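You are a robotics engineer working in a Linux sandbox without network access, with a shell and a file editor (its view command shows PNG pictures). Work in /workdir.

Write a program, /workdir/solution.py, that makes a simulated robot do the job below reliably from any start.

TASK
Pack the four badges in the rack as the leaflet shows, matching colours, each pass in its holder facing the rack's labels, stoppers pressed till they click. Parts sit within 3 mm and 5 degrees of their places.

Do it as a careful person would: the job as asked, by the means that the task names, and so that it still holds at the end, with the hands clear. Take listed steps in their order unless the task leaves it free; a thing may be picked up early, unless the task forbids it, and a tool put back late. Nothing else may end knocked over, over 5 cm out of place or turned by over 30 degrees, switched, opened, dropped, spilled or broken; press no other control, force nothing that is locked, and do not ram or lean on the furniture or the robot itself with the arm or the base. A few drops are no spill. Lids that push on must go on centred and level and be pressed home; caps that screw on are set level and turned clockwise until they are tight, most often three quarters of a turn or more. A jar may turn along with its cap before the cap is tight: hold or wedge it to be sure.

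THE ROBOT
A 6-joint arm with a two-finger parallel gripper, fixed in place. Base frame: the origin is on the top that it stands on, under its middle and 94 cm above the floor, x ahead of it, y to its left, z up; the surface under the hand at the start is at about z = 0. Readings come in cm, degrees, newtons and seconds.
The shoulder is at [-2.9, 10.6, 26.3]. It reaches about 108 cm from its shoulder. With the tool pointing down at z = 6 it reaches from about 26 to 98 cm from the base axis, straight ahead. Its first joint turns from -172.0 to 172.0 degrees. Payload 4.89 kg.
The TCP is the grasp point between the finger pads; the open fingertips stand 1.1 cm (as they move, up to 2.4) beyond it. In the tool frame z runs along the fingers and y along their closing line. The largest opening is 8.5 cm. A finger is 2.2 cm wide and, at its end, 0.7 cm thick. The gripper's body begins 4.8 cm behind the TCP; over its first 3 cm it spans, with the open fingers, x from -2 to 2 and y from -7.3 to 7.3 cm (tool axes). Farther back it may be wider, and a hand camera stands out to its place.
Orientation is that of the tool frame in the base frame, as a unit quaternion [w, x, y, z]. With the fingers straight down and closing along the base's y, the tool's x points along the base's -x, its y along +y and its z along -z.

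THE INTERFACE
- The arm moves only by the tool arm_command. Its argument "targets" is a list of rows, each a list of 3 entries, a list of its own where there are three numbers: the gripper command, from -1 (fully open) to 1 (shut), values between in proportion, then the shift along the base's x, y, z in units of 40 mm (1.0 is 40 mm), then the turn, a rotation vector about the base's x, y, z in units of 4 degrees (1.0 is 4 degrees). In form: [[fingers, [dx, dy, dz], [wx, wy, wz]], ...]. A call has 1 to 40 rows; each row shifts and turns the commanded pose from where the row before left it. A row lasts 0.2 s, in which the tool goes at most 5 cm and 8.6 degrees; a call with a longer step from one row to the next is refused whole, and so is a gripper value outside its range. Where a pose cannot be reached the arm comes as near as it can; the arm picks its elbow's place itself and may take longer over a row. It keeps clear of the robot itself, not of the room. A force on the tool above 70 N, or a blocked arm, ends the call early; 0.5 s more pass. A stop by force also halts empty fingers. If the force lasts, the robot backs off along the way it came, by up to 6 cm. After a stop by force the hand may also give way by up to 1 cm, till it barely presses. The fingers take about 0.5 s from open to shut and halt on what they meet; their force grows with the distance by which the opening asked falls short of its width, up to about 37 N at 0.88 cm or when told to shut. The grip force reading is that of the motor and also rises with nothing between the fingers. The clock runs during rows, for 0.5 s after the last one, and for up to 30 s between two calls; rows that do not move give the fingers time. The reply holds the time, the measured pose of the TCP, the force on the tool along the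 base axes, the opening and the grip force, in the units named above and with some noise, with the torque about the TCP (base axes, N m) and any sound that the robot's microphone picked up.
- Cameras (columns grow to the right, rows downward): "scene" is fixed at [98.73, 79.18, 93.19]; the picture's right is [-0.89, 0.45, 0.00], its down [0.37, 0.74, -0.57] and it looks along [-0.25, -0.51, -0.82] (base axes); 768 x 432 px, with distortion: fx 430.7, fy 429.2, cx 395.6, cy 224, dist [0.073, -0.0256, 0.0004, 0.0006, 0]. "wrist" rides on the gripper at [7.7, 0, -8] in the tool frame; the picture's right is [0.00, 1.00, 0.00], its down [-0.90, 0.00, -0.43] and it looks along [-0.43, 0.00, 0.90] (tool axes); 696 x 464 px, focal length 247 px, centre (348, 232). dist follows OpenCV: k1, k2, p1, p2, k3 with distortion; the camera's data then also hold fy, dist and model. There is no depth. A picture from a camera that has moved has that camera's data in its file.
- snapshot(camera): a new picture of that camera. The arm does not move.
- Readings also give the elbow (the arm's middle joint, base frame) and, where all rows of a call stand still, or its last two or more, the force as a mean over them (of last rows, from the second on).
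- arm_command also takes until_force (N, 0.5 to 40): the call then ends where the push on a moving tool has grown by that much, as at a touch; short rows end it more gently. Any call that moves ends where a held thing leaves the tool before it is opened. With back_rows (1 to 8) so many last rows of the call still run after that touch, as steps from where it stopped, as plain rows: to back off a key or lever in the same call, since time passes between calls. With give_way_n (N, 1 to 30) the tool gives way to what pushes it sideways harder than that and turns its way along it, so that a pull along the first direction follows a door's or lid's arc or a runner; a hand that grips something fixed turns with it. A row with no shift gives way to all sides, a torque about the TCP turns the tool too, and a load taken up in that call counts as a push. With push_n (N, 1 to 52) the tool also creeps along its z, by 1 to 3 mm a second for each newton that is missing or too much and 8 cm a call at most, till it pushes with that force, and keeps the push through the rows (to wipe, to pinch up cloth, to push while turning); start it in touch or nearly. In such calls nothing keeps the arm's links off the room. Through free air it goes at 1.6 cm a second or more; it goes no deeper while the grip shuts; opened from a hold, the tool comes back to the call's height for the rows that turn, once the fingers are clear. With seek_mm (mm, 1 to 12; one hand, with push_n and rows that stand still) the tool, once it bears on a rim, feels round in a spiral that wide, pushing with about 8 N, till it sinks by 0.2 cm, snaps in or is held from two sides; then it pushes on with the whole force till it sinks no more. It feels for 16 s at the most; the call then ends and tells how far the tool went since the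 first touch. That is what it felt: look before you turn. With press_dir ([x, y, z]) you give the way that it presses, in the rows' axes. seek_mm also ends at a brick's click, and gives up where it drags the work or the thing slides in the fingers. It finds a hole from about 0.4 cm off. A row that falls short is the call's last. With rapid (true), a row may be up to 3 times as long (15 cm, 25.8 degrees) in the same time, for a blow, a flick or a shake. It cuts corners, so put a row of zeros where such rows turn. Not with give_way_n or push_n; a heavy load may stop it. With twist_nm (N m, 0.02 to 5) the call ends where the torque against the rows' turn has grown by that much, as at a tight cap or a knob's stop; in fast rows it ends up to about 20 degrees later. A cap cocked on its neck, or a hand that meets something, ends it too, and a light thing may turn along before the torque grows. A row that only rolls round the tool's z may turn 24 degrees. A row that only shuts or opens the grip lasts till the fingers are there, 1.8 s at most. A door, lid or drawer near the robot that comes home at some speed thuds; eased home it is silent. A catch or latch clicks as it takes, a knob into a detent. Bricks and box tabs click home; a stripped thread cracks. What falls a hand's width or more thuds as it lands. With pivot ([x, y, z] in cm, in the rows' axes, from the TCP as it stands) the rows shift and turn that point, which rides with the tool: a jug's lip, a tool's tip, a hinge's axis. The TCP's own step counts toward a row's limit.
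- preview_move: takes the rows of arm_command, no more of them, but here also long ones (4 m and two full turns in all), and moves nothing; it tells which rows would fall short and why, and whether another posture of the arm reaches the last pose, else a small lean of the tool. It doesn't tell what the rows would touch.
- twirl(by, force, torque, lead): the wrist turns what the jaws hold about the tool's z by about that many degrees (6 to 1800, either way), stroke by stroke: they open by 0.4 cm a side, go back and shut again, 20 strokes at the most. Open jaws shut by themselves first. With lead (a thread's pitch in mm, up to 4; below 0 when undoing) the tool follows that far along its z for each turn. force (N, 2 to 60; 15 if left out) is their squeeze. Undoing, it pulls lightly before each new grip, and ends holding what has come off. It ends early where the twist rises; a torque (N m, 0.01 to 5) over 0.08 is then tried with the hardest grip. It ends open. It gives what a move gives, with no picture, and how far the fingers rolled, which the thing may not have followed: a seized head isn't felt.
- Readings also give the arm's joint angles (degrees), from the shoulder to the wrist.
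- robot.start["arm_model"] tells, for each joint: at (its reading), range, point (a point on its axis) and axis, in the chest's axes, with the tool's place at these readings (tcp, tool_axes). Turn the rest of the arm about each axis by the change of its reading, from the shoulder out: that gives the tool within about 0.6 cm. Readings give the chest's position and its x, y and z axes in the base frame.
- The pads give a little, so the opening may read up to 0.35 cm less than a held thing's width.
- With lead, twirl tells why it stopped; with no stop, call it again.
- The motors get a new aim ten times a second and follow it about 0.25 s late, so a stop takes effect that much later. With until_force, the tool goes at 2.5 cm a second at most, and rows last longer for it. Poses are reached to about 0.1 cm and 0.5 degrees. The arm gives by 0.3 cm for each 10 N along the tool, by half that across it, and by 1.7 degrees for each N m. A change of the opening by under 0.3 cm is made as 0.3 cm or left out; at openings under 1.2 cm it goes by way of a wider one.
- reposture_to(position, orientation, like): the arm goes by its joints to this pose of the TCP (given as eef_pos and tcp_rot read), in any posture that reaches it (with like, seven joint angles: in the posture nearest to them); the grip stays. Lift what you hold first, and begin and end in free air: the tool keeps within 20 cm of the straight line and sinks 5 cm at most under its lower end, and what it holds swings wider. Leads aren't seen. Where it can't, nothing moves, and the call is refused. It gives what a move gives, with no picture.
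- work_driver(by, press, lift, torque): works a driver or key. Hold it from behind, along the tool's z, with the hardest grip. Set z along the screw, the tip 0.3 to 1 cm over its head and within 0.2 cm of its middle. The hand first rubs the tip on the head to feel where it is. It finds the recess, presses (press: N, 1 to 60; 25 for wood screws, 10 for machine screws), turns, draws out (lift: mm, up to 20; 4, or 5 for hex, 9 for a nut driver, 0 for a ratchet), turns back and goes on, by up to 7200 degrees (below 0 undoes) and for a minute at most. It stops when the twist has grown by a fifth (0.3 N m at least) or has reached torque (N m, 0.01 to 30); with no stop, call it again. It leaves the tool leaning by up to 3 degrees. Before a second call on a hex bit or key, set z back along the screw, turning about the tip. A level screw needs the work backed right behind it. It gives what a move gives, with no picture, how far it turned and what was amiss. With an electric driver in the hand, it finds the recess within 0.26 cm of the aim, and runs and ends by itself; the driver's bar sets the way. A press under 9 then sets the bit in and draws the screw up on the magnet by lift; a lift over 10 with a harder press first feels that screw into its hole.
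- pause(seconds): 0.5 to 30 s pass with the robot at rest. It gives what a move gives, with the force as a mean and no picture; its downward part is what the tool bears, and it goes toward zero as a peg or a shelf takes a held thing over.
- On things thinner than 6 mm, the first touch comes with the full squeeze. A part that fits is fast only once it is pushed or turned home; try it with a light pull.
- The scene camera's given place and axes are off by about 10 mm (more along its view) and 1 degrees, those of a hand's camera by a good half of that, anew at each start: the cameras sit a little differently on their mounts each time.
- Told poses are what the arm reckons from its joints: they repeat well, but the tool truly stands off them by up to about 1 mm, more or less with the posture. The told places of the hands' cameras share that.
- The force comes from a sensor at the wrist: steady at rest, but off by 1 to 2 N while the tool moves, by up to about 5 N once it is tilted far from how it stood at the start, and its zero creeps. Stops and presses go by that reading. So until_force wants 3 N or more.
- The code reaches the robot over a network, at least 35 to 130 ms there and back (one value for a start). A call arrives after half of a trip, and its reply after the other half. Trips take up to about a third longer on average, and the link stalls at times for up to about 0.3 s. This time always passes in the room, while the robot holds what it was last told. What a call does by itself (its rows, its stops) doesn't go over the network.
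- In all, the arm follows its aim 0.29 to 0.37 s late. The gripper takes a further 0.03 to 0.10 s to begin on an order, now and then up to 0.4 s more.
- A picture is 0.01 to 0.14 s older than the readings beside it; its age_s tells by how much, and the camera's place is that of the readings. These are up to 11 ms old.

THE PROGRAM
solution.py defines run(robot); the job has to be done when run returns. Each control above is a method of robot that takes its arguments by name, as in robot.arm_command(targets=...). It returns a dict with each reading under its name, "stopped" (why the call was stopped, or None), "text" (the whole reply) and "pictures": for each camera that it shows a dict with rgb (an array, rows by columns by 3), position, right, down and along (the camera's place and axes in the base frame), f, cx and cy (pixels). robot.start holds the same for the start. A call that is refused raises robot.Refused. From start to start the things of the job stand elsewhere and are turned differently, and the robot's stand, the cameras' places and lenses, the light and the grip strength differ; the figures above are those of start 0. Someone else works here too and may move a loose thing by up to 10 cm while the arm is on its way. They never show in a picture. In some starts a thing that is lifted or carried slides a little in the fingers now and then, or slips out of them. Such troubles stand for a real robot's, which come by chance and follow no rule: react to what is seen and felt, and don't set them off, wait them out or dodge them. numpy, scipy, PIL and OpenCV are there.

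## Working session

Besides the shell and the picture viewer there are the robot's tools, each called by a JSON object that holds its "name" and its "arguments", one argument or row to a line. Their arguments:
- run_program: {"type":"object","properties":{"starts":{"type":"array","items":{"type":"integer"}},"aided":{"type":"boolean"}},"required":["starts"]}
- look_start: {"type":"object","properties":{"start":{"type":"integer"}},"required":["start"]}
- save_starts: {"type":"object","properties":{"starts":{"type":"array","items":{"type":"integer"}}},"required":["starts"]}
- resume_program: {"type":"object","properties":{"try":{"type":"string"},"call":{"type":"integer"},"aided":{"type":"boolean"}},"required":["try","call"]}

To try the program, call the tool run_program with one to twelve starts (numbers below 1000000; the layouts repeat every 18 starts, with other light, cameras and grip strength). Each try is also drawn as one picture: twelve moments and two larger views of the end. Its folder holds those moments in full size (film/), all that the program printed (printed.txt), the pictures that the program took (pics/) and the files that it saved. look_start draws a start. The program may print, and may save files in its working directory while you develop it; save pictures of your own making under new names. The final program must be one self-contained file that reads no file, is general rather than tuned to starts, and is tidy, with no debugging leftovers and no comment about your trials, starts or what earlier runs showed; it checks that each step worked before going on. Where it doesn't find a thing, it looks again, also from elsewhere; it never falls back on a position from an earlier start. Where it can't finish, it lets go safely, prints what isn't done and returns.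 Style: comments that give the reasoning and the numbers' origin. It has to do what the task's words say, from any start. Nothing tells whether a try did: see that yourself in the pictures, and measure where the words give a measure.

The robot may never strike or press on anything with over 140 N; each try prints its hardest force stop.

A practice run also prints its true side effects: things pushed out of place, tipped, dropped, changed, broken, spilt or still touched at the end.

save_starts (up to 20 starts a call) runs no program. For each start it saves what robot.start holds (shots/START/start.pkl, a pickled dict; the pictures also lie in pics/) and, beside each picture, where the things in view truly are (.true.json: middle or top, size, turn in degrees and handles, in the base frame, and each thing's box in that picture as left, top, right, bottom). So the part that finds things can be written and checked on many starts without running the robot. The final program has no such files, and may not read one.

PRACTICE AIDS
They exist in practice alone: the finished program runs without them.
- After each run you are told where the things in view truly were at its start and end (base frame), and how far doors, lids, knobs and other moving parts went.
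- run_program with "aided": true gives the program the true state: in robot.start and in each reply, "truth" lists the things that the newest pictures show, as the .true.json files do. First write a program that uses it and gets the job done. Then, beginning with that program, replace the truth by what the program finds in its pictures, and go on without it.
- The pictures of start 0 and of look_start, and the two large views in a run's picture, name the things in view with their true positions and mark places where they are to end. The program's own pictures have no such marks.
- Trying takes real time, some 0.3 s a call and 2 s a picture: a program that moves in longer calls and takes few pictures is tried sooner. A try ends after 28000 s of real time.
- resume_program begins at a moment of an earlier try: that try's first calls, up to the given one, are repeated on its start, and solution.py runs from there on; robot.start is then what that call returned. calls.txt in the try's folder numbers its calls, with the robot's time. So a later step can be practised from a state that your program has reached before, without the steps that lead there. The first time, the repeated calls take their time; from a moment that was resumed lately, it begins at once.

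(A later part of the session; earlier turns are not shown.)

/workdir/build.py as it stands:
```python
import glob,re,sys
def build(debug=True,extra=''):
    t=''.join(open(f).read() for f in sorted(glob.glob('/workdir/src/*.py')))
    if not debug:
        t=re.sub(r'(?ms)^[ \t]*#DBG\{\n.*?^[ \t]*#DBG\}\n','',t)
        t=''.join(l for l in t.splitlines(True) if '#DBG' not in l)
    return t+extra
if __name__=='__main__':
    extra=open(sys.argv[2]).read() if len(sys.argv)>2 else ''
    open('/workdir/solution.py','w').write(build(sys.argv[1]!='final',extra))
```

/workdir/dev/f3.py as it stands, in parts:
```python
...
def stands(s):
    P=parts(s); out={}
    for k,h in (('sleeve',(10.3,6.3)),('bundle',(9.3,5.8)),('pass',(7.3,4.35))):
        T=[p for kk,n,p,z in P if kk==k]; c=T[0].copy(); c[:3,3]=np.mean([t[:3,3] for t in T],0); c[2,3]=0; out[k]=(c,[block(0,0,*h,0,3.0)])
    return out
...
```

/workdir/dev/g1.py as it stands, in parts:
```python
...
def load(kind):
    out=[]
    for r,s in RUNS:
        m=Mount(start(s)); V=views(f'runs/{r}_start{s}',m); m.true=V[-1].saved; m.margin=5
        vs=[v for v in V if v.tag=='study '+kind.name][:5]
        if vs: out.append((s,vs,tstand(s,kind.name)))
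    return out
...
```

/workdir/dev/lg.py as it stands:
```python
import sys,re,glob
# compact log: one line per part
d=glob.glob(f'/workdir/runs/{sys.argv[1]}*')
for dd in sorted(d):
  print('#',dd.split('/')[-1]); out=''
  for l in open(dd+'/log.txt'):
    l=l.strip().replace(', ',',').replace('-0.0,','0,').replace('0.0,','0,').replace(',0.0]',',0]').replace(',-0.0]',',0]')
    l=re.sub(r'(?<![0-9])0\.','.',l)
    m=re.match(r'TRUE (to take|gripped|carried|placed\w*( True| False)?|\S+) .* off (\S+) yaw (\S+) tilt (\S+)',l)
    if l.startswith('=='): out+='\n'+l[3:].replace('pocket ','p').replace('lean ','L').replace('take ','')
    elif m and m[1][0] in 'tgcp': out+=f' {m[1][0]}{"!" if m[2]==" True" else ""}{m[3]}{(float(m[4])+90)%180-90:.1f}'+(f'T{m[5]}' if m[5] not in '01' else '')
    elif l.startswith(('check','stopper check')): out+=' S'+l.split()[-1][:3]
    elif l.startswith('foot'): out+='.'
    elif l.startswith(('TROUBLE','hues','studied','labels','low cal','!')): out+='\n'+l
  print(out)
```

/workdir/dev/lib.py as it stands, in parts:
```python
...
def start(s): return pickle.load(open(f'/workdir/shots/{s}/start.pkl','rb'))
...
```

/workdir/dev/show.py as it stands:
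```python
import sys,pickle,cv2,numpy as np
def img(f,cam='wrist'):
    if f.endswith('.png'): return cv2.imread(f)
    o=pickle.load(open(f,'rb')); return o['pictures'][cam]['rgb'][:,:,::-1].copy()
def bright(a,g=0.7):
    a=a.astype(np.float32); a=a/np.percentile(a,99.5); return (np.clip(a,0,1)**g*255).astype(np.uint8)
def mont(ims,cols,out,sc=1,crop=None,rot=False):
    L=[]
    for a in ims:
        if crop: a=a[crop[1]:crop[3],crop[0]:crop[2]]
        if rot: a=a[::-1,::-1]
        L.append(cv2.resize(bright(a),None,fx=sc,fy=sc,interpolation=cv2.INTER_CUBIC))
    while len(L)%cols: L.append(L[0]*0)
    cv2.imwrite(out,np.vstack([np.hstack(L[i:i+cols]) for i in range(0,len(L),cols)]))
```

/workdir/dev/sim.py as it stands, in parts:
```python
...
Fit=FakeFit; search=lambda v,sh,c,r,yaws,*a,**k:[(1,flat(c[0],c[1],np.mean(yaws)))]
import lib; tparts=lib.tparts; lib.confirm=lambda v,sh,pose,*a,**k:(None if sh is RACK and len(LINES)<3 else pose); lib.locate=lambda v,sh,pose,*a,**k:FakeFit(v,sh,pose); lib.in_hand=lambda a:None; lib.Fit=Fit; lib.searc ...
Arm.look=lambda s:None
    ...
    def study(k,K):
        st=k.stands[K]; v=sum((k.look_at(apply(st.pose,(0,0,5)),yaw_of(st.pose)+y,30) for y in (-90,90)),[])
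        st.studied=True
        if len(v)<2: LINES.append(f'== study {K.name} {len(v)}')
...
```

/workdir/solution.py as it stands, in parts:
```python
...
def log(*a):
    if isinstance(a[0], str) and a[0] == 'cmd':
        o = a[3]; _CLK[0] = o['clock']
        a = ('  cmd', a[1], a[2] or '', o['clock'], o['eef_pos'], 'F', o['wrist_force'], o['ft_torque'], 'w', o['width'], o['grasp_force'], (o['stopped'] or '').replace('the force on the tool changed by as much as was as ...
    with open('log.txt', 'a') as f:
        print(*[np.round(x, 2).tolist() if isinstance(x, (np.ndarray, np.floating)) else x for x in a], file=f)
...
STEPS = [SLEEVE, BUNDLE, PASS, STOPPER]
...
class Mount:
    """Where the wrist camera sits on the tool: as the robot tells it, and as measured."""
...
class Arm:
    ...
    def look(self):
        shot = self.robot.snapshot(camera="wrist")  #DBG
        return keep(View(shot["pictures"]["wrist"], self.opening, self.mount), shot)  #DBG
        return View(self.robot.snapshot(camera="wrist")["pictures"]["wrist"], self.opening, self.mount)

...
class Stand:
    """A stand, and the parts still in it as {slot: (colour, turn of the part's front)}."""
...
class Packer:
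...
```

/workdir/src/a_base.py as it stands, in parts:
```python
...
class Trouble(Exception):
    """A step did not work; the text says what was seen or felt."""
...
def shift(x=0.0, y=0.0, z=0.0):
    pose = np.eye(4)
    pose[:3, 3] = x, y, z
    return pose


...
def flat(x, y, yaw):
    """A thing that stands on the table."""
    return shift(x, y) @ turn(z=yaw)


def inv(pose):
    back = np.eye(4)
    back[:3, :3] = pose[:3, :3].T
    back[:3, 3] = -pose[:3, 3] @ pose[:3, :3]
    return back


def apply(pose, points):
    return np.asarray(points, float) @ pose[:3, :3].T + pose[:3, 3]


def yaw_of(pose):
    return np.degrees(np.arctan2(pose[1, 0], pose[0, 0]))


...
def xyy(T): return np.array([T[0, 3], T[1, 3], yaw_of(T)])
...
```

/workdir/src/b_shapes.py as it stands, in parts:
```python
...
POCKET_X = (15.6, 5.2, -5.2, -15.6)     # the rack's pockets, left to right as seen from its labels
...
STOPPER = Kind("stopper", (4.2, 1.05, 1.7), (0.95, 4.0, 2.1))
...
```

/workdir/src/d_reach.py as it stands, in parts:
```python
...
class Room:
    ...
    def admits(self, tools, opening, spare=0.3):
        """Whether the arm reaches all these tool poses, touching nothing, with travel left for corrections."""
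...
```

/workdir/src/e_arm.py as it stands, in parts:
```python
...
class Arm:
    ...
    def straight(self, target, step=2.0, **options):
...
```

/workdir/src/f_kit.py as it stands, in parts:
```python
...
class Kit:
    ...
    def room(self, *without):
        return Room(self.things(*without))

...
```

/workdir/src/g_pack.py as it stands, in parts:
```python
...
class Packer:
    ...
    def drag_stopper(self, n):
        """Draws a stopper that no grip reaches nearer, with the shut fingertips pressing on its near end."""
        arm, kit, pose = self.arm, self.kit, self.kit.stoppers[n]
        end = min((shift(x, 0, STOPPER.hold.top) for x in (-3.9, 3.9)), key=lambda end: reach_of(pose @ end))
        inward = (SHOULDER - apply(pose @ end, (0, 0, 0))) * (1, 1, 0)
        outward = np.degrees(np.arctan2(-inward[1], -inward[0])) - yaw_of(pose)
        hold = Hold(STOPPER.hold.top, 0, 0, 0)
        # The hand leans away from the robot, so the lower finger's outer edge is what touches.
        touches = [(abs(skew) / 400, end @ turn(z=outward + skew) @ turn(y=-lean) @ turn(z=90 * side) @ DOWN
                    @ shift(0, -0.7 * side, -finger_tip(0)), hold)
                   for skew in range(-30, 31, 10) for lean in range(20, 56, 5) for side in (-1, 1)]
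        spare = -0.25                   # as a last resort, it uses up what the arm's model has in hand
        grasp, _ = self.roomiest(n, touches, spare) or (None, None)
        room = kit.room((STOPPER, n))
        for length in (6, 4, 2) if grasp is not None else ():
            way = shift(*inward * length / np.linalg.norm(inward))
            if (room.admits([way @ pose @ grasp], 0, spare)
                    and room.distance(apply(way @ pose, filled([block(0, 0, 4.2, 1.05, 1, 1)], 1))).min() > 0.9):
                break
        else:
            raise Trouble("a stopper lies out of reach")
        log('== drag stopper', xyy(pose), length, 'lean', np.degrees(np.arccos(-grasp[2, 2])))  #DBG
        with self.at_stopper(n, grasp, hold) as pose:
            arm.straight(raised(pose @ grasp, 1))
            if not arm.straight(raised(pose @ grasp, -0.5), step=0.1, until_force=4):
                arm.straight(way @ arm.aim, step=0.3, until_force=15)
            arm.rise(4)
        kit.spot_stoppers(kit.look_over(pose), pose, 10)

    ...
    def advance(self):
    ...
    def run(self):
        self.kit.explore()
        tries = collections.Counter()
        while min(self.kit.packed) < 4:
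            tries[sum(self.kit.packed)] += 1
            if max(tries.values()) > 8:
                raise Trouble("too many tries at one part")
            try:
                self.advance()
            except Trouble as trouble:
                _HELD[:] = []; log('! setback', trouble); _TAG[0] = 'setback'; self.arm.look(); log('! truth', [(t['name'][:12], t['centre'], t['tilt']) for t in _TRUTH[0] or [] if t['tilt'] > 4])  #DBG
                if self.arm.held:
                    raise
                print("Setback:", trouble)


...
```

```bash
cd /workdir; cat > dev/mk.py <<'E'
# python dev/mk.py RUN_DIR VIEW [body.py]: builds solution.py so that it resumes at that view; prints the call
import sys; sys.path.insert(0,'/workdir'); import build
d,i=sys.argv[1],int(sys.argv[2]); s=int(d.split('start')[1])%18
body=open(sys.argv[3]).read() if len(sys.argv)>3 else 'def body(P): P.kit.explore=lambda:None; P.run()\n'
extra=f'''
{body}
def run(robot):
    o=pickle.load(open('/workdir/runs/{d}/v{i:03d}.pkl','rb')); st=o['state']
    m=Mount(pickle.load(open('/workdir/shots/{s}/start.pkl','rb'))); m.true=o['mount']; m.margin=5
    globals()['Mount']=lambda _:m
    if 'tcp_rot' not in robot.start: robot.start.update(robot.pause(seconds=0.5))
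    P=Packer(robot); _P[0]=P; k=P.kit; _TRUTH[0]=o['truth']
    P.arm.fingers=1.0 if o['tag'].startswith(('gripped','over pocket')) else float(np.clip(1-o['width']/4.25,-1,1))
    k.rack,k.leaflet,k.stoppers,k.packed,k.labels,P.grasp=st['rack'],st['leaflet'],st['stoppers'],st['packed'],st['labels'],st['grasp']
    for K in STEPS[:3]:
        k.stands[K]=Stand(K,st['stands'][K.name][0]); k.stands[K].parts=st['stands'][K.name][1]
    try: body(P)
    except Trouble as t: log('TROUBLE',t); print(t)
    _TAG[0]='end'; P.arm.look()
'''
open('/workdir/solution.py','w').write(build.build(True,extra))
print([l.split()[0] for l in open(f'/workdir/runs/{d}/calls.txt') if 'snapshot' in l][i])
E
python dev/mk.py 028_start3 80; grep -n "look 80\|look 79" runs/028_start3/log.txt
```

```text
347
816:look 79 over pocket [75.09, -14.93, 27.91]
830:look 80 placed stopper [75.11, -14.85, 19.21]
```

{"name": "resume_program", "arguments": {
  "try": "028_start3",
  "call": 347,
  "aided": true
}}

```text
start 3: the program ran to its end; ended at 911 s after 67 calls; force stops 0; side effects: none; picture: runs/030_start3/film.png
truly, at the start (base frame, cm): clear badge sleeve middle [68.7, -61.6, 6.8], turned 106.0 degrees; orange lanyard bundle middle [64.1, 8.4, 6.2], turned 91.0 degrees; visitor pass middle [65.6, -2.4, 5.3], turned 87.0 degrees; clear badge sleeve middle [65.8, -51.4, 6.8], turned 106.0 degrees; black lanyard bundle middle [72.5, 8.6, 6.2], turned 91.0 degrees; staff pass middle [59.6, -2.1, 5.3], turned 87.0 degrees; clear badge sleeve middle [61.4, -63.7, 6.8], turned 106.0 degrees; blue lanyard bundle middle [63.8, 18.0, 6.2], turned 91.0 degrees; contractor pass middle [65.2, -10.0, 5.3], turned 87.0 degrees; clear badge sleeve middle [58.4, -53.5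, 6.8], turned 106.0 degrees; green lanyard bundle middle [72.2, 18.2, 6.2], turned 91.0 degrees; press pass middle [59.5, -9.7, 5.3], turned 87.0 degrees; sleeve stopper middle [64.0, -33.9, 0.9], turned 0.0 degrees; sleeve stopper middle [50.5, -12.5, 0.9], turned -29.0 degrees; sleeve stopper middle [52.1, -21.5, 0.9], turned -59.0 degrees; sleeve stopper middle [83.4, -66.8, 0.9], turned -179.0 degrees
truly, at the end (base frame, cm): clear badge sleeve middle [75.1, -4.5, 7.0], turned 90.0 degrees; orange lanyard bundle middle [75.2, -35.8, 6.7], turned 90.0 degrees; visitor pass middle [75.2, -35.9, 6.2], turned 90.0 degrees; clear badge sleeve middle [75.1, -25.3, 7.0], turned 90.0 degrees; black lanyard bundle middle [75.1, -25.2, 6.7], turned 90.0 degrees; staff pass middle [75.1, -25.2, 6.2], turned 90.0 degrees; clear badge sleeve middle [75.1, -14.8, 7.0], turned 90.0 degrees; blue lanyard bundle middle [75.2, -14.9, 6.7], turned 90.0 degrees; contractor pass middle [75.2, -14.9, 6.2], turned 90.0 degrees; clear badge sleeve middle [75.1, -35.7, 7.0], turned 90.0 degrees; green lanyard bundle middle [75.1, -4.5, 6.7], turned 90.0 degrees; press pass middle [75.1, -4.6, 6.2], turned 90.0 degrees; sleeve stopper middle [75.1, -35.7, 13.1], turned 90.0 degrees; sleeve stopper middle [75.1, -14.8, 13.1], turned -90.0 degrees; sleeve stopper middle [75.1, -25.3, 13.1], turned -90.0 degrees; sleeve stopper middle [75.1, -4.5, 13.1], turned -90.0 degrees
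```

```bash
cd /workdir; grep -v "lag\|foot" runs/030_start3/log.txt | grep -v "^  cmd [0-9]*  " | cut -c1-170 | head -40
```

```text
roomiest 0 0
roomiest 16 -0.11
== drag stopper [83.37, -66.84, 0.99] 6 lean 40.0
look 0 hover [78.54, -66.42, 6.99]
stopper check [-0.02, 0.2, -0.6] 0.9
TRUE to take sleeve stopper off [0.06, -0.16, 0.05] yaw 0.6 tilt 0 [0.0, 1.7]
  cmd 17 {'until_force': 4} 778.9 [78.55, -66.11, 3.77] F [0.5, 3.8, 2.9] [-0.28, 0.22, -0.26] w 0.0 32.9 stopped in row 17: touch 
  cmd 21 {'until_force': 15} 783.9 [74.09, -62.11, 3.79] F [1.3, 4.0, 1.2] [-0.33, 0.25, -0.35] w 0.0 33.2  
look 1 hover [73.74, -67.63, 23.98]
  stopper? [83.07, -66.38, 1.17] 0.94 1.0 [-0.02, 0.05, 0.21]
roomiest 0 0
roomiest 32 0.06
== drag stopper [83.07, -66.38, 1.17] 6 lean 40.0
look 2 hover [78.33, -65.9, 7.07]
stopper check [-0.11, 0.13, 0.04] 0.75
TRUE to take sleeve stopper off [0.14, -0.16, 0.05] yaw -0.2 tilt 0 [0.0, 1.7]
  cmd 17 {'until_force': 4} 798.5 [78.2, -65.76, 3.77] F [1.4, 3.9, 3.2] [-0.3, 0.31, -0.32] w 0.0 32.9 stopped in row 17: touch 
  cmd 22 {'until_force': 15} 803.7 [73.81, -61.71, 3.75] F [1.2, 3.9, 1.3] [-0.32, 0.25, -0.35] w 0.0 33.6  
look 3 hover [73.32, -67.22, 24.04]
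  stopper? [82.81, -66.17, 1.6] 0.95 1.0 [-0.02, 0.05, 0.21]
roomiest 0 0
roomiest 38 0.17
== drag stopper [82.81, -66.17, 1.6] 6 lean 40.0
look 4 hover [78.06, -65.72, 7.05]
stopper check [-0.04, 0.12, 0.1] 0.67
TRUE to take sleeve stopper off [0.03, -0.15, 0.05] yaw 0.3 tilt 0 [0.0, 1.7]
  cmd 16 {'until_force': 4} 817.9 [78.0, -65.67, 3.78] F [1.1, 3.5, 2.4] [-0.31, 0.21, -0.3] w 0.0 32.9 stopped in row 16: touch 
  cmd 21 {'until_force': 15} 822.9 [73.58, -61.58, 3.76] F [0.8, 3.9, 1.6] [-0.3, 0.22, -0.31] w 0.0 32.7  
look 5 hover [73.16, -67.1, 24.04]
  stopper? [82.38, -65.82, 2.26] 0.94 0.99 [-0.02, 0.05, 0.21]
roomiest 0 0
roomiest 48 0.38
== drag stopper [82.38, -65.82, 2.26] 6 lean 40.0
look 6 hover [77.66, -65.45, 7.03]
stopper check [-0.08, 0.08, 0.06] 0.9
TRUE to take sleeve stopper off [0.11, -0.06, 0.05] yaw -0.3 tilt 0 [0.0, 1.7]
  cmd 17 {'until_force': 4} 837.3 [77.55, -65.43, 3.75] F [1.0, 3.6, 2.4] [-0.32, 0.25, -0.31] w 0.0 33.0 stopped in row 17: touch 
  cmd 21 {'until_force': 15} 842.3 [73.11, -61.4, 3.75] F [1.0, 3.5, 1.0] [-0.31, 0.2, -0.3] w 0.0 33.5  
look 7 hover [72.65, -66.78, 24.06]
  stopper? [82.04, -65.46, 3.47] 0.94 1.0 [-0.02, 0.05, 0.21]
```

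```bash
cd /workdir; python - <<'E'
p='src/g_pack.py'; s=open(p).read()
a=s.index('        room = kit.room((STOPPER, n))\n        for length'); b=s.index("        log('== drag stopper'")
s=s[:a]+'''        stroke = shift(*inward * 2 / np.linalg.norm(inward))    # the fingertips slide too: it follows by 0.4 cm
        if grasp is None or not kit.room((STOPPER, n)).admits([stroke @ pose @ grasp], 0, spare):
            raise Trouble("a stopper lies out of reach")
'''+s[b:]
s=s.replace("xyy(pose), length, 'lean'","xyy(pose), 'lean'").replace('arm.straight(way @ arm.aim','arm.straight(stroke @ arm.aim')
s=s.replace('''        tries = collections.Counter()
        while min(self.kit.packed) < 4:
            tries[sum(self.kit.packed)] += 1
            if max(tries.values()) > 8:
                raise Trouble("too many tries at one part")
            try:
                self.advance()
            except Trouble as trouble:
''','''        effort = collections.Counter()  # spent on each part: a setback counts three times as much as a step
        while min(self.kit.packed) < 4:
            effort[sum(self.kit.packed)] += 1
            if max(effort.values()) > 18:
                raise Trouble("too many tries at one part")
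            try:
                self.advance()
            except Trouble as trouble:
                effort[sum(self.kit.packed)] += 2
''')
open(p,'w').write(s)
E
python build.py dbg; cd dev; sed -i 's/lib.locate=lambda v,sh,pose,\*a,\*\*k:FakeFit(v,sh,pose);/lib.locate=lambda v,sh,pose,*a,**k:FakeFit(v,sh,pose);/; s/yaw_of(st.pose)+y,30) for y/yaw_of(st.pose)+y,30,28,9*st.pose[:3,0]) for y/' sim.py; for n in 5 9 11 7 14 13; do python sim.py $n 2>&1 | cut -c1-330 | tail -1; done
```

```text
5|2830|9s|rolls 4 35 4 17|tudied rack [0,0,0] 1 2|S (-5.3,3.8) (None,0) p2 L5|S (5.3,3.8) (None,0) p3 L25|study B 1|B (4.8,-4.2) ('orange',0) p0 L30|slide B [1,-2,-60] (4.8,-4.2) L15|B (4.8,4.2) ('black',0) p1 L10|B (-4.8,-4.2) ('blue',0) p2 L25|B (-4.8,4.2) ('green',0) p3 L30|slide B [-2,0,60] (4.8,-4.2) L10|pass (3.8,-3) ('gre
9|2798|5s|tudied rack [0,0,0] 1 2|study B 1|B (4.8,-4.2) ('orange',0) p0 L35|slide B [-3,-12,-45] (4.8,-4.2) L20|B (-4.8,-4.2) ('blue',0) p2 L15|B (-4.8,4.2) ('green',0) p3 L20|slide B [-6,10,45] (4.8,-4.2) L20|pass (3.8,-3) ('green',0) p3 L5|stopper [76,2,29] p3 L5
11|2666|3s|tudied rack [0,0,-0] 1 2|B (-4.8,-4.2) ('blue',0) p2 L10|B (-4.8,4.2) ('green',0) p3 L15
7|2886|4s|tudied rack [0,0,-0] 1 2|S (-5.3,3.8) (None,0) p2 L15|slide S [-1,-2,15] (-5.3,-3.8) L0|S (5.3,3.8) (None,0) p3 L20|slide S [1,2,-15] (-5.3,-3.8) L0|B (4.8,4.2) ('black',0) p1 L10|B (-4.8,4.2) ('green',0) p3 L25|fetch stopper [98,42,-130] to [77,26,-40] [3,-0,165] L25
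14|2749|3s|tudied rack [0,0,0] 1 2|fetch stopper [102,20,-11] to [67,22,124] [-3,-0,-165] L30
13|2745|4s|tudied rack [0,0,-0] 1 2|S (-5.3,3.8) (None,0) p3 L20|study B 1|B (4.8,-4.2) ('orange',0) p0 L10|B (4.8,4.2) ('black',0) p1 L25|B (-4.8,-4.2) ('blue',0) p2 L30|slide B [5,-4,-30] (4.8,-4.2) L0|B (-4.8,4.2) ('green',0) p3 L20|slide B [-6,1,30] (4.8,-4.2) L0|pass (3.8,-3) ('green',0) p3 L20|stopper [59,40,-176] p3 L20
```

{"name": "run_program", "arguments": {
  "starts": [23,27,31,29,20,26],
  "aided": true
}}

```text
start 23: the program ran to its end; ended at 877 s after 394 calls; force stops 0; side effects: none; picture: runs/031_start23/film.png
truly, at the start (base frame, cm): clear badge sleeve middle [64.8, -58.4, 6.8], turned 70.0 degrees; orange lanyard bundle middle [98.3, 4.7, 6.2], turned 74.0 degrees; visitor pass middle [89.8, -3.8, 5.3], turned 64.0 degrees; clear badge sleeve middle [68.4, -48.5, 6.8], turned 70.0 degrees; black lanyard bundle middle [106.4, 2.4, 6.2], turned 74.0 degrees; staff pass middle [84.4, -1.2, 5.3], turned 64.0 degrees; clear badge sleeve middle [57.6, -55.8, 6.8], turned 70.0 degrees; blue lanyard bundle middle [100.9, 13.9, 6.2], turned 74.0 degrees; contractor pass middle [86.5, -10.6, 5.3], turned 64.0 degrees; clear badge sleeve middle [61.2, -45.9, 6.8], turned 70.0 degrees; green lanyard bundle middle [109.0, 11.7, 6.2], turned 74.0 degrees; press pass middle [81.3, -8.1, 5.3], turned 64.0 degrees; sleeve stopper middle [59.8, -17.9, 0.9], turned 83.0 degrees; sleeve stopper middle [44.9, -31.2, 0.9], turned 59.0 degrees; sleeve stopper middle [77.0, 1.1, 0.9], turned -122.0 degrees; sleeve stopper middle [72.6, -15.7, 0.9], turned -175.0 degrees
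truly, at the end (base frame, cm): clear badge sleeve middle [99.6, -13.8, 7.0], turned -135.0 degrees; orange lanyard bundle middle [77.3, -36.0, 6.7], turned 45.0 degrees; visitor pass middle [77.3, -36.1, 6.2], turned 45.0 degrees; clear badge sleeve middle [92.2, -21.2, 7.0], turned 45.0 degrees; black lanyard bundle middle [84.9, -28.5, 6.7], turned 45.0 degrees; clear badge sleeve middle [77.5, -35.8, 7.0], turned 45.0 degrees; blue lanyard bundle middle [92.2, -21.0, 6.7], turned 45.0 degrees; clear badge sleeve middle [84.9, -28.5, 7.0], turned 45.0 degrees; green lanyard bundle middle [99.6, -13.7, 6.7], turned 45.0 degrees; sleeve stopper middle [99.6, -13.8, 13.1], turned 45.0 degrees; sleeve stopper middle [84.9, -28.5, 13.1], turned 45.0 degrees; sleeve stopper middle [77.5, -35.8, 13.1], turned -135.0 degrees; sleeve stopper middle [92.2, -21.2, 13.1], turned -135.0 degrees; badge packing rack middle [88.5, -24.8, 2.0], turned 45.0 degrees; sleeve stand middle [63.0, -52.1, 1.4], turned 70.0 degrees; pass stand middle [85.5, -6.0, 1.6], turned 64.0 degrees

start 27: the program ran to its end; ended at 942 s after 426 calls; force stops 0; side effects: none; picture: runs/031_start27/film.png
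truly, at the start (base frame, cm): clear badge sleeve middle [58.1, -57.8, 6.8], turned 64.0 degrees; orange lanyard bundle middle [100.7, -2.1, 6.2], turned 63.0 degrees; visitor pass middle [87.0, -4.7, 5.3], turned 35.0 degrees; clear badge sleeve middle [62.8, -48.3, 6.8], turned 64.0 degrees; black lanyard bundle middle [108.2, -5.9, 6.2], turned 63.0 degrees; staff pass middle [83.5, 0.3, 5.3], turned 35.0 degrees; clear badge sleeve middle [51.3, -54.4, 6.8], turned 64.0 degrees; blue lanyard bundle middle [105.0, 6.5, 6.2], turned 63.0 degrees; contractor pass middle [80.7, -9.0, 5.3], turned 35.0 degrees; clear badge sleeve middle [56.0, -44.9, 6.8], turned 64.0 degrees; green lanyard bundle middle [112.5, 2.7, 6.2], turned 63.0 degrees; press pass middle [77.4, -4.3, 5.3], turned 35.0 degrees; sleeve stopper middle [75.6, 2.6, 0.9], turned -151.0 degrees; sleeve stopper middle [55.4, -22.2, 0.9], turned -83.0 degrees; sleeve stopper middle [47.0, -30.6, 0.9], turned -162.0 degrees; sleeve stopper middle [60.1, -10.1, 0.9], turned -22.0 degrees
truly, at the end (base frame, cm): clear badge sleeve middle [70.4, -35.8, 7.0], turned 45.0 degrees; orange lanyard bundle middle [70.3, -35.9, 6.7], turned 45.0 degrees; clear badge sleeve middle [77.7, -28.5, 7.0], turned 45.0 degrees; sleeve stopper middle [77.7, -28.5, 13.1], turned -135.0 degrees; sleeve stopper middle [70.4, -35.8, 13.1], turned -135.0 degrees; badge packing rack middle [81.4, -24.8, 2.0], turned 45.0 degrees; sleeve stand middle [57.0, -51.3, 1.4], turned 64.0 degrees; pass stand middle [82.2, -4.5, 1.6], turned 35.0 degrees
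Setback: a part slipped out of the fingers
Setback: a part slipped out of the fingers

start 31: the program ran to its end; ended at 853 s after 385 calls; force stops 0; side effects: none; picture: runs/031_start31/film.png
truly, at the start (base frame, cm): clear badge sleeve middle [70.5, -12.7, 6.8], turned 74.0 degrees; orange lanyard bundle middle [74.8, 60.3, 6.2], turned 82.0 degrees; visitor pass middle [77.1, 40.5, 5.3], turned 72.0 degrees; clear badge sleeve middle [73.4, -2.5, 6.8], turned 74.0 degrees; black lanyard bundle middle [83.1, 59.1, 6.2], turned 82.0 degrees; staff pass middle [71.3, 42.3, 5.3], turned 72.0 degrees; clear badge sleeve middle [63.2, -10.7, 6.8], turned 74.0 degrees; blue lanyard bundle middle [76.1, 69.8, 6.2], turned 82.0 degrees; contractor pass middle [74.8, 33.3, 5.3], turned 72.0 degrees; clear badge sleeve middle [66.1, -0.5, 6.8], turned 74.0 degrees; green lanyard bundle middle [84.4, 68.6, 6.2], turned 82.0 degrees; press pass middle [69.3, 35.0, 5.3], turned 72.0 degrees; sleeve stopper middle [59.2, 39.7, 0.9], turned 4.0 degrees; sleeve stopper middle [94.6, -5.3, 0.9], turned -93.0 degrees; sleeve stopper middle [72.7, 20.3, 0.9], turned 13.0 degrees; sleeve stopper middle [60.1, 10.9, 0.9], turned -90.0 degrees
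truly, at the end (base frame, cm): clear badge sleeve middle [85.1, 14.3, 7.0], turned 90.0 degrees; orange lanyard bundle middle [85.3, 14.5, 6.7], turned 90.0 degrees; visitor pass middle [85.3, 14.5, 6.2], turned 91.0 degrees; clear badge sleeve middle [85.2, 45.6, 7.0], turned 90.0 degrees; black lanyard bundle middle [85.3, 24.8, 6.7], turned 90.0 degrees; staff pass middle [85.3, 24.9, 6.2], turned 90.0 degrees; clear badge sleeve middle [85.1, 35.2, 7.0], turned 90.0 degrees; blue lanyard bundle middle [85.2, 35.2, 6.7], turned 90.0 degrees; contractor pass middle [85.2, 35.2, 6.2], turned 90.0 degrees; clear badge sleeve middle [85.1, 24.8, 7.0], turned 90.0 degrees; green lanyard bundle middle [85.2, 45.5, 6.7], turned 90.0 degrees; press pass middle [85.2, 45.4, 6.2], turned 90.0 degrees; sleeve stopper middle [85.1, 24.8, 13.1], turned -90.0 degrees; sleeve stopper middle [85.1, 14.3, 13.1], turned -90.0 degrees; sleeve stopper middle [85.2, 45.6, 13.1], turned 90.0 degrees; sleeve stopper middle [85.1, 35.2, 13.1], turned -90.0 degrees

start 29: the program ran to its end; ended at 818 s after 369 calls; force stops 0; side effects: none; picture: runs/031_start29/film.png
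truly, at the start (base frame, cm): clear badge sleeve middle [47.0, -78.1, 6.8], turned 83.0 degrees; orange lanyard bundle middle [88.0, -11.7, 6.2], turned 14.0 degrees; visitor pass middle [82.3, -26.9, 5.3], turned 44.0 degrees; clear badge sleeve middle [48.2, -67.5, 6.8], turned 83.0 degrees; black lanyard bundle middle [90.0, -19.9, 6.2], turned 14.0 degrees; staff pass middle [78.1, -22.6, 5.3], turned 44.0 degrees; clear badge sleeve middle [39.4, -77.1, 6.8], turned 83.0 degrees; blue lanyard bundle middle [97.3, -9.4, 6.2], turned 14.0 degrees; contractor pass middle [76.9, -32.3, 5.3], turned 44.0 degrees; clear badge sleeve middle [40.7, -66.6, 6.8], turned 83.0 degrees; green lanyard bundle middle [99.4, -17.6, 6.2], turned 14.0 degrees; press pass middle [72.9, -28.1, 5.3], turned 44.0 degrees; sleeve stopper middle [67.7, -19.3, 0.9], turned -88.0 degrees; sleeve stopper middle [63.0, -31.5, 0.9], turned -54.0 degrees; sleeve stopper middle [57.5, -36.5, 0.9], turned -31.0 degrees; sleeve stopper middle [51.7, -47.7, 0.9], turned 120.0 degrees
truly, at the end (base frame, cm): clear badge sleeve middle [70.7, -49.7, 7.0], turned 45.0 degrees; orange lanyard bundle middle [63.2, -57.2, 6.7], turned 45.0 degrees; clear badge sleeve middle [78.0, -42.4, 7.0], turned 45.0 degrees; black lanyard bundle middle [70.7, -49.8, 6.7], turned 45.0 degrees; clear badge sleeve middle [63.3, -57.1, 7.0], turned 45.0 degrees; blue lanyard bundle middle [78.0, -42.3, 6.7], turned 45.0 degrees; clear badge sleeve middle [85.4, -35.0, 7.0], turned 45.0 degrees; green lanyard bundle middle [85.4, -35.0, 6.7], turned 45.0 degrees; sleeve stopper middle [70.7, -49.7, 13.1], turned -135.0 degrees; sleeve stopper middle [78.0, -42.4, 13.1], turned -135.0 degrees; sleeve stopper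 middle [85.4, -35.0, 13.1], turned 45.0 degrees; sleeve stopper middle [63.3, -57.1, 13.1], turned 45.0 degrees; badge packing rack middle [74.3, -46.0, 2.0], turned 45.0 degrees; sleeve stand middle [43.8, -72.3, 1.4], turned 83.0 degrees; pass stand middle [77.6, -27.5, 1.6], turned 45.0 degrees

start 20: the program ran to its end; ended at 902 s after 397 calls; force stops 0; side effects: none; picture: runs/031_start20/film.png
truly, at the start (base frame, cm): clear badge sleeve middle [103.5, 6.9, 6.8], turned 115.0 degrees; orange lanyard bundle middle [52.4, 59.2, 6.2], turned 155.0 degrees; visitor pass middle [59.7, 40.2, 5.3], turned 136.0 degrees; clear badge sleeve middle [99.0, 16.5, 6.8], turned 115.0 degrees; black lanyard bundle middle [56.0, 66.7, 6.2], turned 155.0 degrees; staff pass middle [55.5, 35.9, 5.3], turned 136.0 degrees; clear badge sleeve middle [96.7, 3.7, 6.8], turned 115.0 degrees; blue lanyard bundle middle [43.7, 63.3, 6.2], turned 155.0 degrees; contractor pass middle [65.1, 34.9, 5.3], turned 136.0 degrees; clear badge sleeve middle [92.2, 13.3, 6.8], turned 115.0 degrees; green lanyard bundle middle [47.3, 70.9, 6.2], turned 155.0 degrees; press pass middle [61.1, 30.8, 5.3], turned 136.0 degrees; sleeve stopper middle [73.4, 12.1, 0.9], turned -94.0 degrees; sleeve stopper middle [79.2, 2.3, 0.9], turned 41.0 degrees; sleeve stopper middle [68.9, 25.9, 0.9], turned -173.0 degrees; sleeve stopper middle [60.9, 17.9, 0.9], turned -20.0 degrees
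truly, at the end (base frame, cm): clear badge sleeve middle [63.3, 50.0, 7.0], turned 135.0 degrees; orange lanyard bundle middle [85.5, 28.0, 6.7], turned 135.0 degrees; clear badge sleeve middle [70.7, 42.7, 7.0], turned 135.0 degrees; black lanyard bundle middle [78.1, 35.3, 6.7], turned 135.0 degrees; clear badge sleeve middle [78.1, 35.3, 7.0], turned 135.0 degrees; blue lanyard bundle middle [70.8, 42.8, 6.7], turned 135.0 degrees; clear badge sleeve middle [85.4, 27.9, 7.0], turned 135.0 degrees; green lanyard bundle middle [63.4, 49.9, 6.7], turned 135.0 degrees; sleeve stopper middle [78.1, 35.3, 13.1], turned -45.0 degrees; sleeve stopper middle [70.7, 42.7, 13.1], turned 135.0 degrees; sleeve stopper middle [85.4, 27.9, 13.1], turned 135.0 degrees; sleeve stopper middle [63.3, 50.0, 13.1], turned -45.0 degrees; pass stand middle [60.4, 35.5, 1.6], turned 135.0 degrees; badge packing rack middle [74.3, 39.0, 2.0], turned 135.0 degrees; holder stand middle [49.9, 65.1, 1.4], turned 154.0 degrees

start 26: the program ran to its end; ended at 821 s after 377 calls; force stops 0; side effects: none; picture: runs/031_start26/film.png
truly, at the start (base frame, cm): clear badge sleeve middle [78.0, -22.3, 6.8], turned 84.0 degrees; orange lanyard bundle middle [67.3, 50.5, 6.2], turned 77.0 degrees; visitor pass middle [74.5, 36.1, 5.3], turned 99.0 degrees; clear badge sleeve middle [79.1, -11.8, 6.8], turned 84.0 degrees; black lanyard bundle middle [75.5, 48.6, 6.2], turned 77.0 degrees; staff pass middle [68.6, 35.1, 5.3], turned 99.0 degrees; clear badge sleeve middle [70.4, -21.5, 6.8], turned 84.0 degrees; blue lanyard bundle middle [69.5, 59.9, 6.2], turned 77.0 degrees; contractor pass middle [75.7, 28.6, 5.3], turned 99.0 degrees; clear badge sleeve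 middle [71.5, -11.0, 6.8], turned 84.0 degrees; green lanyard bundle middle [77.7, 58.0, 6.2], turned 77.0 degrees; press pass middle [70.0, 27.7, 5.3], turned 99.0 degrees; sleeve stopper middle [61.1, 4.5, 0.9], turned 159.0 degrees; sleeve stopper middle [62.7, -5.2, 0.9], turned -111.0 degrees; sleeve stopper middle [91.4, -19.4, 0.9], turned 81.0 degrees; sleeve stopper middle [60.3, 19.3, 0.9], turned 74.0 degrees
truly, at the end (base frame, cm): clear badge sleeve middle [85.1, 4.4, 7.0], turned 90.0 degrees; orange lanyard bundle middle [85.1, 4.4, 6.7], turned 90.0 degrees; visitor pass middle [85.1, 4.3, 6.2], turned 90.0 degrees; clear badge sleeve middle [85.1, 14.9, 7.0], turned 90.0 degrees; black lanyard bundle middle [85.1, 14.9, 6.7], turned 90.0 degrees; staff pass middle [85.1, 14.9, 6.2], turned 90.0 degrees; clear badge sleeve middle [85.1, 25.2, 7.0], turned 90.0 degrees; blue lanyard bundle middle [85.1, 25.3, 6.7], turned 90.0 degrees; contractor pass middle [85.1, 25.2, 6.2], turned 90.0 degrees; clear badge sleeve middle [85.2, 35.6, 7.0], turned 90.0 degrees; green lanyard bundle middle [85.1, 35.6, 6.7], turned 90.0 degrees; press pass middle [85.1, 35.5, 6.2], turned 90.0 degrees; sleeve stopper middle [85.1, 4.4, 13.1], turned 90.0 degrees; sleeve stopper middle [85.1, 25.2, 13.1], turned -90.0 degrees; sleeve stopper middle [85.1, 14.9, 13.1], turned 90.0 degrees; sleeve stopper middle [85.2, 35.6, 13.1], turned 90.0 degrees
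Setback: the grip read 0.0 cm
```

```bash
cd /workdir; python dev/lg.py 031_start27 | cut -c1-230 | tail -32; for s in 23 31 29 20 26; do echo "# $s"; grep "^!\|studied\|^hues" runs/031_start$s/log.txt | cut -c1-170; done
```

```text
! hand 118.3 14.0 [.02,.03,-.47] tilt 0 [2.5,14.1] w 2.07.. p[.06,.03,0]0.0
sleeve (-5.3,3.8) (None,0) p2 L.0 S.82 t[.08,-.01,0]0.1 g[.08,.05,0]0.2 S.76 c[.09,.02,.03]0.1... p[.1,.02,0]-0.1
sleeve (5.3,-3.8) (None,0) p1 L.0 S.85 t[.03,0,0]0.3 g[.03,.04,0]0.2 S.74 c[.09,0,-.02]0.0... p[.1,-.06,0]0.0
sleeve (-5.3,-3.8) (None,0) p0 L.0 S.94 t[.04,.04,0]0.1 g[.04,.01,0]0.1 S.76 c[.03,-.04,-.02]0.0... p[.06,-.04,0]-0.1
studied bundle [106.56,.27,63.27] .83 2
hues [[.1,-.01,-1.5],[.41,-.2,-.83],[-.34,-.32,-1.3],[-.18,.34,-.9]] ('black','orange','green','blue') votes [-3.35,-3.06,-3.3,-2.99]
bundle (-4.8,4.2) ('orange',180) p0 L35.0 S.86 t[-.11,.01,0]-0.5 g[-.07,.12,0]0.5 S.67 c[-.14,.18,.03]-0.1
! studied rack [-.01,-.05,.1] .93 2... p[-.19,.07,0]-0.2
slide bundle [2.77,11.68,-45.0] (-4.8,4.2) L20.0 S1.0
! slid [0,-.08,.1] None
bundle (-4.8,-4.2) ('black',180) p1 L.0 S.98 t[.02,0,0]0.2 g[-.04,.18,0]0.2 S.81 c[-.02,.17,.05]-0.3... p[-.03,0,0]0.2
bundle (4.8,4.2) ('blue',180) p2 L15.0 S1.0 t[.01,-.1,0]0.0 g[-.02,.14,0]-0.2 S.72 c[-.04,.21,.02]0.2... p[.16,-.02,0]0.0
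bundle (4.8,-4.2) ('green',180) p3 L20.0 S1.0 t[-.06,-.01,0]0.3 g[-.03,.14,0]0.2 S.67 c[-.05,.17,-.01]-0.1... p[.23,-.02,0]0.0
slide bundle [6.21,-10.01,44.72] (-4.8,4.2) L20.0 S.98
! slid [-.11,-.03,-.14] None
studied pass [82.21,-4.52,34.92] .9 2
hues [[-.58,.61,-1.03],[-.76,-.55,-1.17],[.72,-1.56,-1.15],[.07,-.04,-1.44]] ('blue','green','orange','black') votes [-4.82,-4.77,-4.8,-4.77]
pass (-3.8,3.0) ('green',180) p3 L.0 S.86 t[.01,.13,.02]0.0T2 g[-.11,-.03,.02]0.0 S.69 c[-.08,-.03,.01]0.1.......... p[-.09,.04,.02]-0.1
pass (-3.8,-3.0) ('blue',180) p2 L.0 S.91 t[-.01,-.19,.02]0.0T2 g[-.03,-.06,.02]-0.2 S.63 c[-.04,.01,-.01]0.1.......... p[.11,.05,.02]-0.1
pass (3.8,3.0) ('black',180) p1 L.0 S.93 t[-.02,-.17,.02]0.0T2 g[-.04,-.02,.02]0.2
! setback a part slipped out of the fingers
! truth []
pass (3.8,3.0) ('black',180) p1 L.0 S.87 t[.04,-.11,.02]0.0 g[-.04,-.02,.02]0.2 S.68 c[-.01,-.01,-.01]0.0.......... p[-.04,0,.02]-0.1
pass (3.8,-3.0) ('orange',180) p0 L.0 S.86 t[-.08,-.15,.02]-0.1T2 g[.03,-.01,.02]-0.3 S.7 c[-.02,-.01,-.03]-0.1.......... p[-.03,.05,.02]-0.2
stopper [47.08,-30.67,18.1] p3 L.0 S.81 t[-.07,-.02,.05]-0.1 g[-.07,-.01,.05]0.6 S.76 c[.01,.04,.03]-0.2.. p![.06,-.08,.05]-0.2
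stopper [60.07,-10.23,157.7] p2 L.0 S.76 t[.03,-.04,.05]0.2 g[.13,-.04,.05]0.6 S.65 c[.05,-.05,-.03]-0.4.. p![0,.03,.05]-0.1
stopper [55.44,-22.25,97.26] p1 L.0 S.67 t[-.01,-.01,.05]-0.2 g[.08,-.04,.05]-0.3
! hand 838.2 18.0 [-.31,5.71,-14.52] tilt 0 [0,1.7] w .0 stopped in row 5: the held thing left the tool; the commanded pose is now the measured one thud
! setback a part slipped out of the fingers
! truth []
stopper [75.63,2.42,28.59] p1 L.0 S.74 t[0,.11,.05]-0.6 g[.04,.01,.05]0.5 S.66 c[-.02,-.01,.03]-0.2.. p![.01,.03,.05]0.0
stopper [63.45,-25.97,81.71] p0 L.0 S.91 t[.04,.04,.05]0.4 g[.04,.02,.05]0.1 S.63 c[.02,.04,.02]0.1.. p![.11,-.01,.05]0.1
# 23
studied sleeve [63.01, -52.09, 70.14] 0.77 2
! studied rack [-0.03, -0.01, -0.02] 0.72 2
studied bundle [103.63, 8.17, 74.4] 0.91 2
hues [[0.14, -0.05, -1.75], [0.47, -0.24, -0.99], [-0.31, -0.37, -1.56], [-0.18, 0.3, -1.11]] ('black', 'orange', 'green', 'blue') votes [-3.33, -3.0, -3.29, -2.96]
! slid [0.04, -0.03, 0.07] None
! hand 419.5 27.0 [-0.04, 0.17, -0.23] tilt 0 [15.9, 26.3] w 0.15  
! hand 458.6 27.0 [0.01, 0.18, -0.46] tilt 0 [15.7, 26.1] w 0.15  
! studied rack [-0.07, -0.03, 0.05] 0.76 2
! slid [0.02, 0.04, 0.12] None
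studied pass [85.51, -5.99, 64.24] 0.77 2
hues [[-0.57, 0.6, -0.99], [-0.83, -0.6, -1.21], [0.73, -1.44, -1.09], [0.1, -0.04, -1.55]] ('blue', 'green', 'orange', 'black') votes [-4.71, -4.74, -4.43, -4.5]
# 31
studied sleeve [68.34, -6.64, 73.98] 0.79 2
studied bundle [79.64, 64.37, 81.62] 0.77 3
hues [[0.13, -0.06, -1.49], [0.43, -0.22, -0.81], [-0.3, -0.36, -1.29], [-0.12, 0.29, -0.88]] ('black', 'orange', 'green', 'blue') votes [-3.55, -3.66, -3.52, -3.54]
! slid [-0.05, 0.02, 0.07] None
! slid [-0.04, 0.11, 0.11] None
studied pass [73.22, 37.71, 72.24] 0.86 2
hues [[-0.54, 0.6, -1.03], [-0.77, -0.62, -1.18], [0.76, -1.54, -1.21], [0.14, -0.13, -1.53]] ('blue', 'green', 'orange', 'black') votes [-4.81, -4.75, -4.79, -4.74]
# 29
studied sleeve [43.75, -72.34, 83.37] 0.85 2
studied bundle [93.81, -15.2, 14.28] 0.76 2
hues [[0.1, -0.1, -1.26], [0.55, -0.34, -0.89], [-0.18, -0.29, -1.03], [-0.18, 0.36, -0.92]] ('black', 'orange', 'green', 'blue') votes [-2.8, -4.65, -3.08, -4.65]
! studied rack [-0.0, 0.01, -0.05] 0.81 2
studied pass [77.64, -27.58, 44.75] 0.93 2
hues [[-0.54, 0.54, -1.09], [-0.76, -0.62, -1.19], [0.72, -1.66, -1.17], [0.13, -0.14, -1.55]] ('blue', 'green', 'orange', 'black') votes [-4.79, -4.79, -4.8, -4.8]
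# 20
studied sleeve [97.88, 10.07, 115.03] 0.85 3
! slid [-0.05, 0.06, -0.09] None
! slid [0.04, -0.09, 0.37] None
studied bundle [49.93, 64.96, 154.46] 0.76 2
hues [[0.04, 0.02, -1.15], [0.55, -0.36, -0.84], [-0.34, -0.29, -1.01], [-0.21, 0.34, -0.91]] ('black', 'orange', 'green', 'blue') votes [-5.37, -5.52, -4.93, -5.16]
studied bundle [49.93, 64.96, 154.48] 0.78 2
studied pass [60.43, 35.43, 135.37] 0.83 2
hues [[-0.55, 0.56, -0.98], [-0.78, -0.66, -1.12], [0.73, -1.62, -1.11], [0.12, -0.17, -1.45]] ('blue', 'green', 'orange', 'black') votes [-4.81, -4.78, -4.78, -4.75]
! studied rack [0.02, 0.01, 0.03] 0.76 2
# 26
studied sleeve [74.77, -16.56, 84.14] 0.83 2
studied bundle [72.45, 54.34, 76.98] 0.85 2
hues [[0.02, 0.04, -1.14], [0.51, -0.36, -0.82], [-0.31, -0.25, -0.99], [-0.2, 0.35, -0.86]] ('black', 'orange', 'green', 'blue') votes [-5.47, -5.45, -5.01, -5.09]
studied pass [72.22, 31.96, 98.99] 0.81 2
hues [[-0.65, 0.59, -1.03], [-0.82, -0.67, -1.21], [0.75, -1.78, -1.17], [0.11, -0.17, -1.56]] ('blue', 'green', 'orange', 'black') votes [-4.78, -4.74, -4.8, -4.75]
! setback the grip read 0.0 cm
! truth []
```

```bash
cd /workdir/dev; cat > end.py <<'E'
from lib import *
for dd in sorted(sum((glob.glob(f'/workdir/runs/{a}*') for a in sys.argv[1:]),[])):
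    F=sorted(glob.glob(dd+'/v[0-9]*.pkl')); O=[pickle.load(open(f,'rb')) for f in F[-14:]]; rack=O[-1]['state']['rack']; got={}; src='est'
    for o in O:
        for t in o['truth'] or []:
            if 'rack' in t['name']: rack=flat(*t['centre'][:2],t['yaw']+180); src='true'
    for o in O:
        for t in o['truth'] or []:
            k=[k for k in ('stand','rack','leaflet','stopper','sleeve','bundle','pass') if k in t['name']][0]
            c=apply(inv(rack),t['centre'])
            if k in('stopper','sleeve','bundle','pass') and abs(c[1])<1.5 and abs(c[0])<18:
                p=int(np.argmin(abs(np.array(POCKET_X)-c[0]))); y=(t['yaw']-yaw_of(rack))%360-180
                if k in('stopper','sleeve'): y=(y+90)%180-90
                ok=k in('stopper','sleeve') or t['name'].split()[0] in [('orange','visitor'),('black','staff'),('blue','contractor'),('green','press')][p]
                got[k,p]='%+.2f,%+.2f'%(c[0]-POCKET_X[p],c[1])+('' if abs(y)<2 else ' YAW%d'%y)+('' if ok else ' COLOUR')+('' if abs(c[2]-dict(sleeve=7,bundle=6.7,stopper=13.1).get(k,6.2))<0.1 else ' Z%.2f'%c[2])+('' if t['tilt']<3 else ' T%d'%t['tilt'])
    print(dd.split('/')[-1],src)
    for k in ('sleeve','bundle','pass'): print('  ',k[:2],*[got.get((k,p),'?') for p in range(4)],sep='  ')
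E
python end.py 031; grep -B14 -A3 "grip read" ../runs/031_start26/log.txt | grep -v lag | cut -c1-170
```

```text
031_start20 est
    sl  -0.03,+0.04  -0.03,+0.09  -0.09,+0.07  -0.09,-0.02
    bu  -0.03,+0.18  -0.03,+0.09  -0.09,+0.21  +0.06,-0.02
    pa  -0.10,+0.11  +0.11,+0.09  +0.05,+0.21  +0.13,+0.06
031_start23 est
    sl  -0.04,+0.00  -0.03,+0.05  +0.04,+0.04  -0.02,+0.02
    bu  +0.24,+0.00  -0.03,+0.05  -0.10,-0.10  -0.09,-0.05
    pa  +0.31,+0.07  -0.03,+0.05  -0.03,-0.03  -0.02,-0.12
031_start26 est
    sl  +0.08,-0.01  -0.02,-0.04  +0.08,-0.06  +0.08,+0.01
    bu  +0.08,-0.01  -0.02,-0.04  -0.02,-0.06  +0.08,-0.09
    pa  +0.18,-0.01  -0.02,-0.04  +0.08,-0.06  +0.18,-0.09
031_start27 est
    sl  -0.11,+0.01  -0.03,-0.00  -0.03,+0.05  -0.09,+0.04
    bu  +0.03,+0.01  -0.03,-0.00  +0.05,-0.02  -0.16,-0.03
    pa  +0.03,+0.01  -0.03,-0.00  +0.19,-0.02  -0.09,+0.04
031_start29 est
    sl  +0.02,+0.06  -0.05,+0.08  +0.03,+0.11  -0.04,+0.14
    bu  +0.16,+0.06  +0.02,+0.16  -0.04,+0.04  -0.04,+0.14
    pa  +0.09,+0.13  +0.09,+0.08  -0.04,+0.04  -0.04,+0.14
031_start31 est
    sl  +0.06,-0.06  -0.04,-0.09  -0.04,-0.12  -0.04,-0.05
    bu  -0.14,+0.14  -0.04,+0.11  -0.04,-0.02  +0.06,-0.05
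    pa  -0.14,+0.14  -0.14,+0.11  -0.04,-0.02  +0.16,-0.05
  cmd 13 {'until_force': 5} 677.0 [61.19, 4.53, 3.14] F [-0.6, 0.1, 1.0] [0.0, -0.08, 0.04] w 4.0 0.0  
  cmd 2  678.5 [61.19, 4.53, 3.14] F [-0.4, -0.2, 1.1] [0.03, -0.06, 0.04] w 0.0 23.3  
  cmd 2  679.8 [61.19, 4.53, 3.14] F [-0.4, 0.1, 1.2] [0.0, -0.06, 0.03] w 4.0 0.2  
  cmd 3  681.1 [61.17, 4.53, 7.08] F [-0.3, 0.3, 0.5] [-0.03, -0.06, -0.01] w 4.0 0.1  
  cmd 7  683.2 [62.67, 2.5, 25.69] F [-0.6, -0.2, 0.8] [0.04, -0.08, 0.02] w 4.0 0.1  
look 70 hover [62.72, 2.52, 25.72]
  stopper? [66.01, 11.33, 160.46] 0.87 0.86 [-0.04, 0.04, 0.23]
  stopper? [62.82, -5.09, 69.38] 0.68 1.0 [-0.04, 0.07, 0.17]
  stopper? [49.63, 7.79, 89.97] 0.38 0.42 [-0.02, 0.05, 0.14]
! setback the grip read 0.0 cm
look 71 setback [62.72, 2.52, 25.72]
! truth []
== take stopper [60.33, 19.43, 73.79] pocket 3 lean 0.0
```

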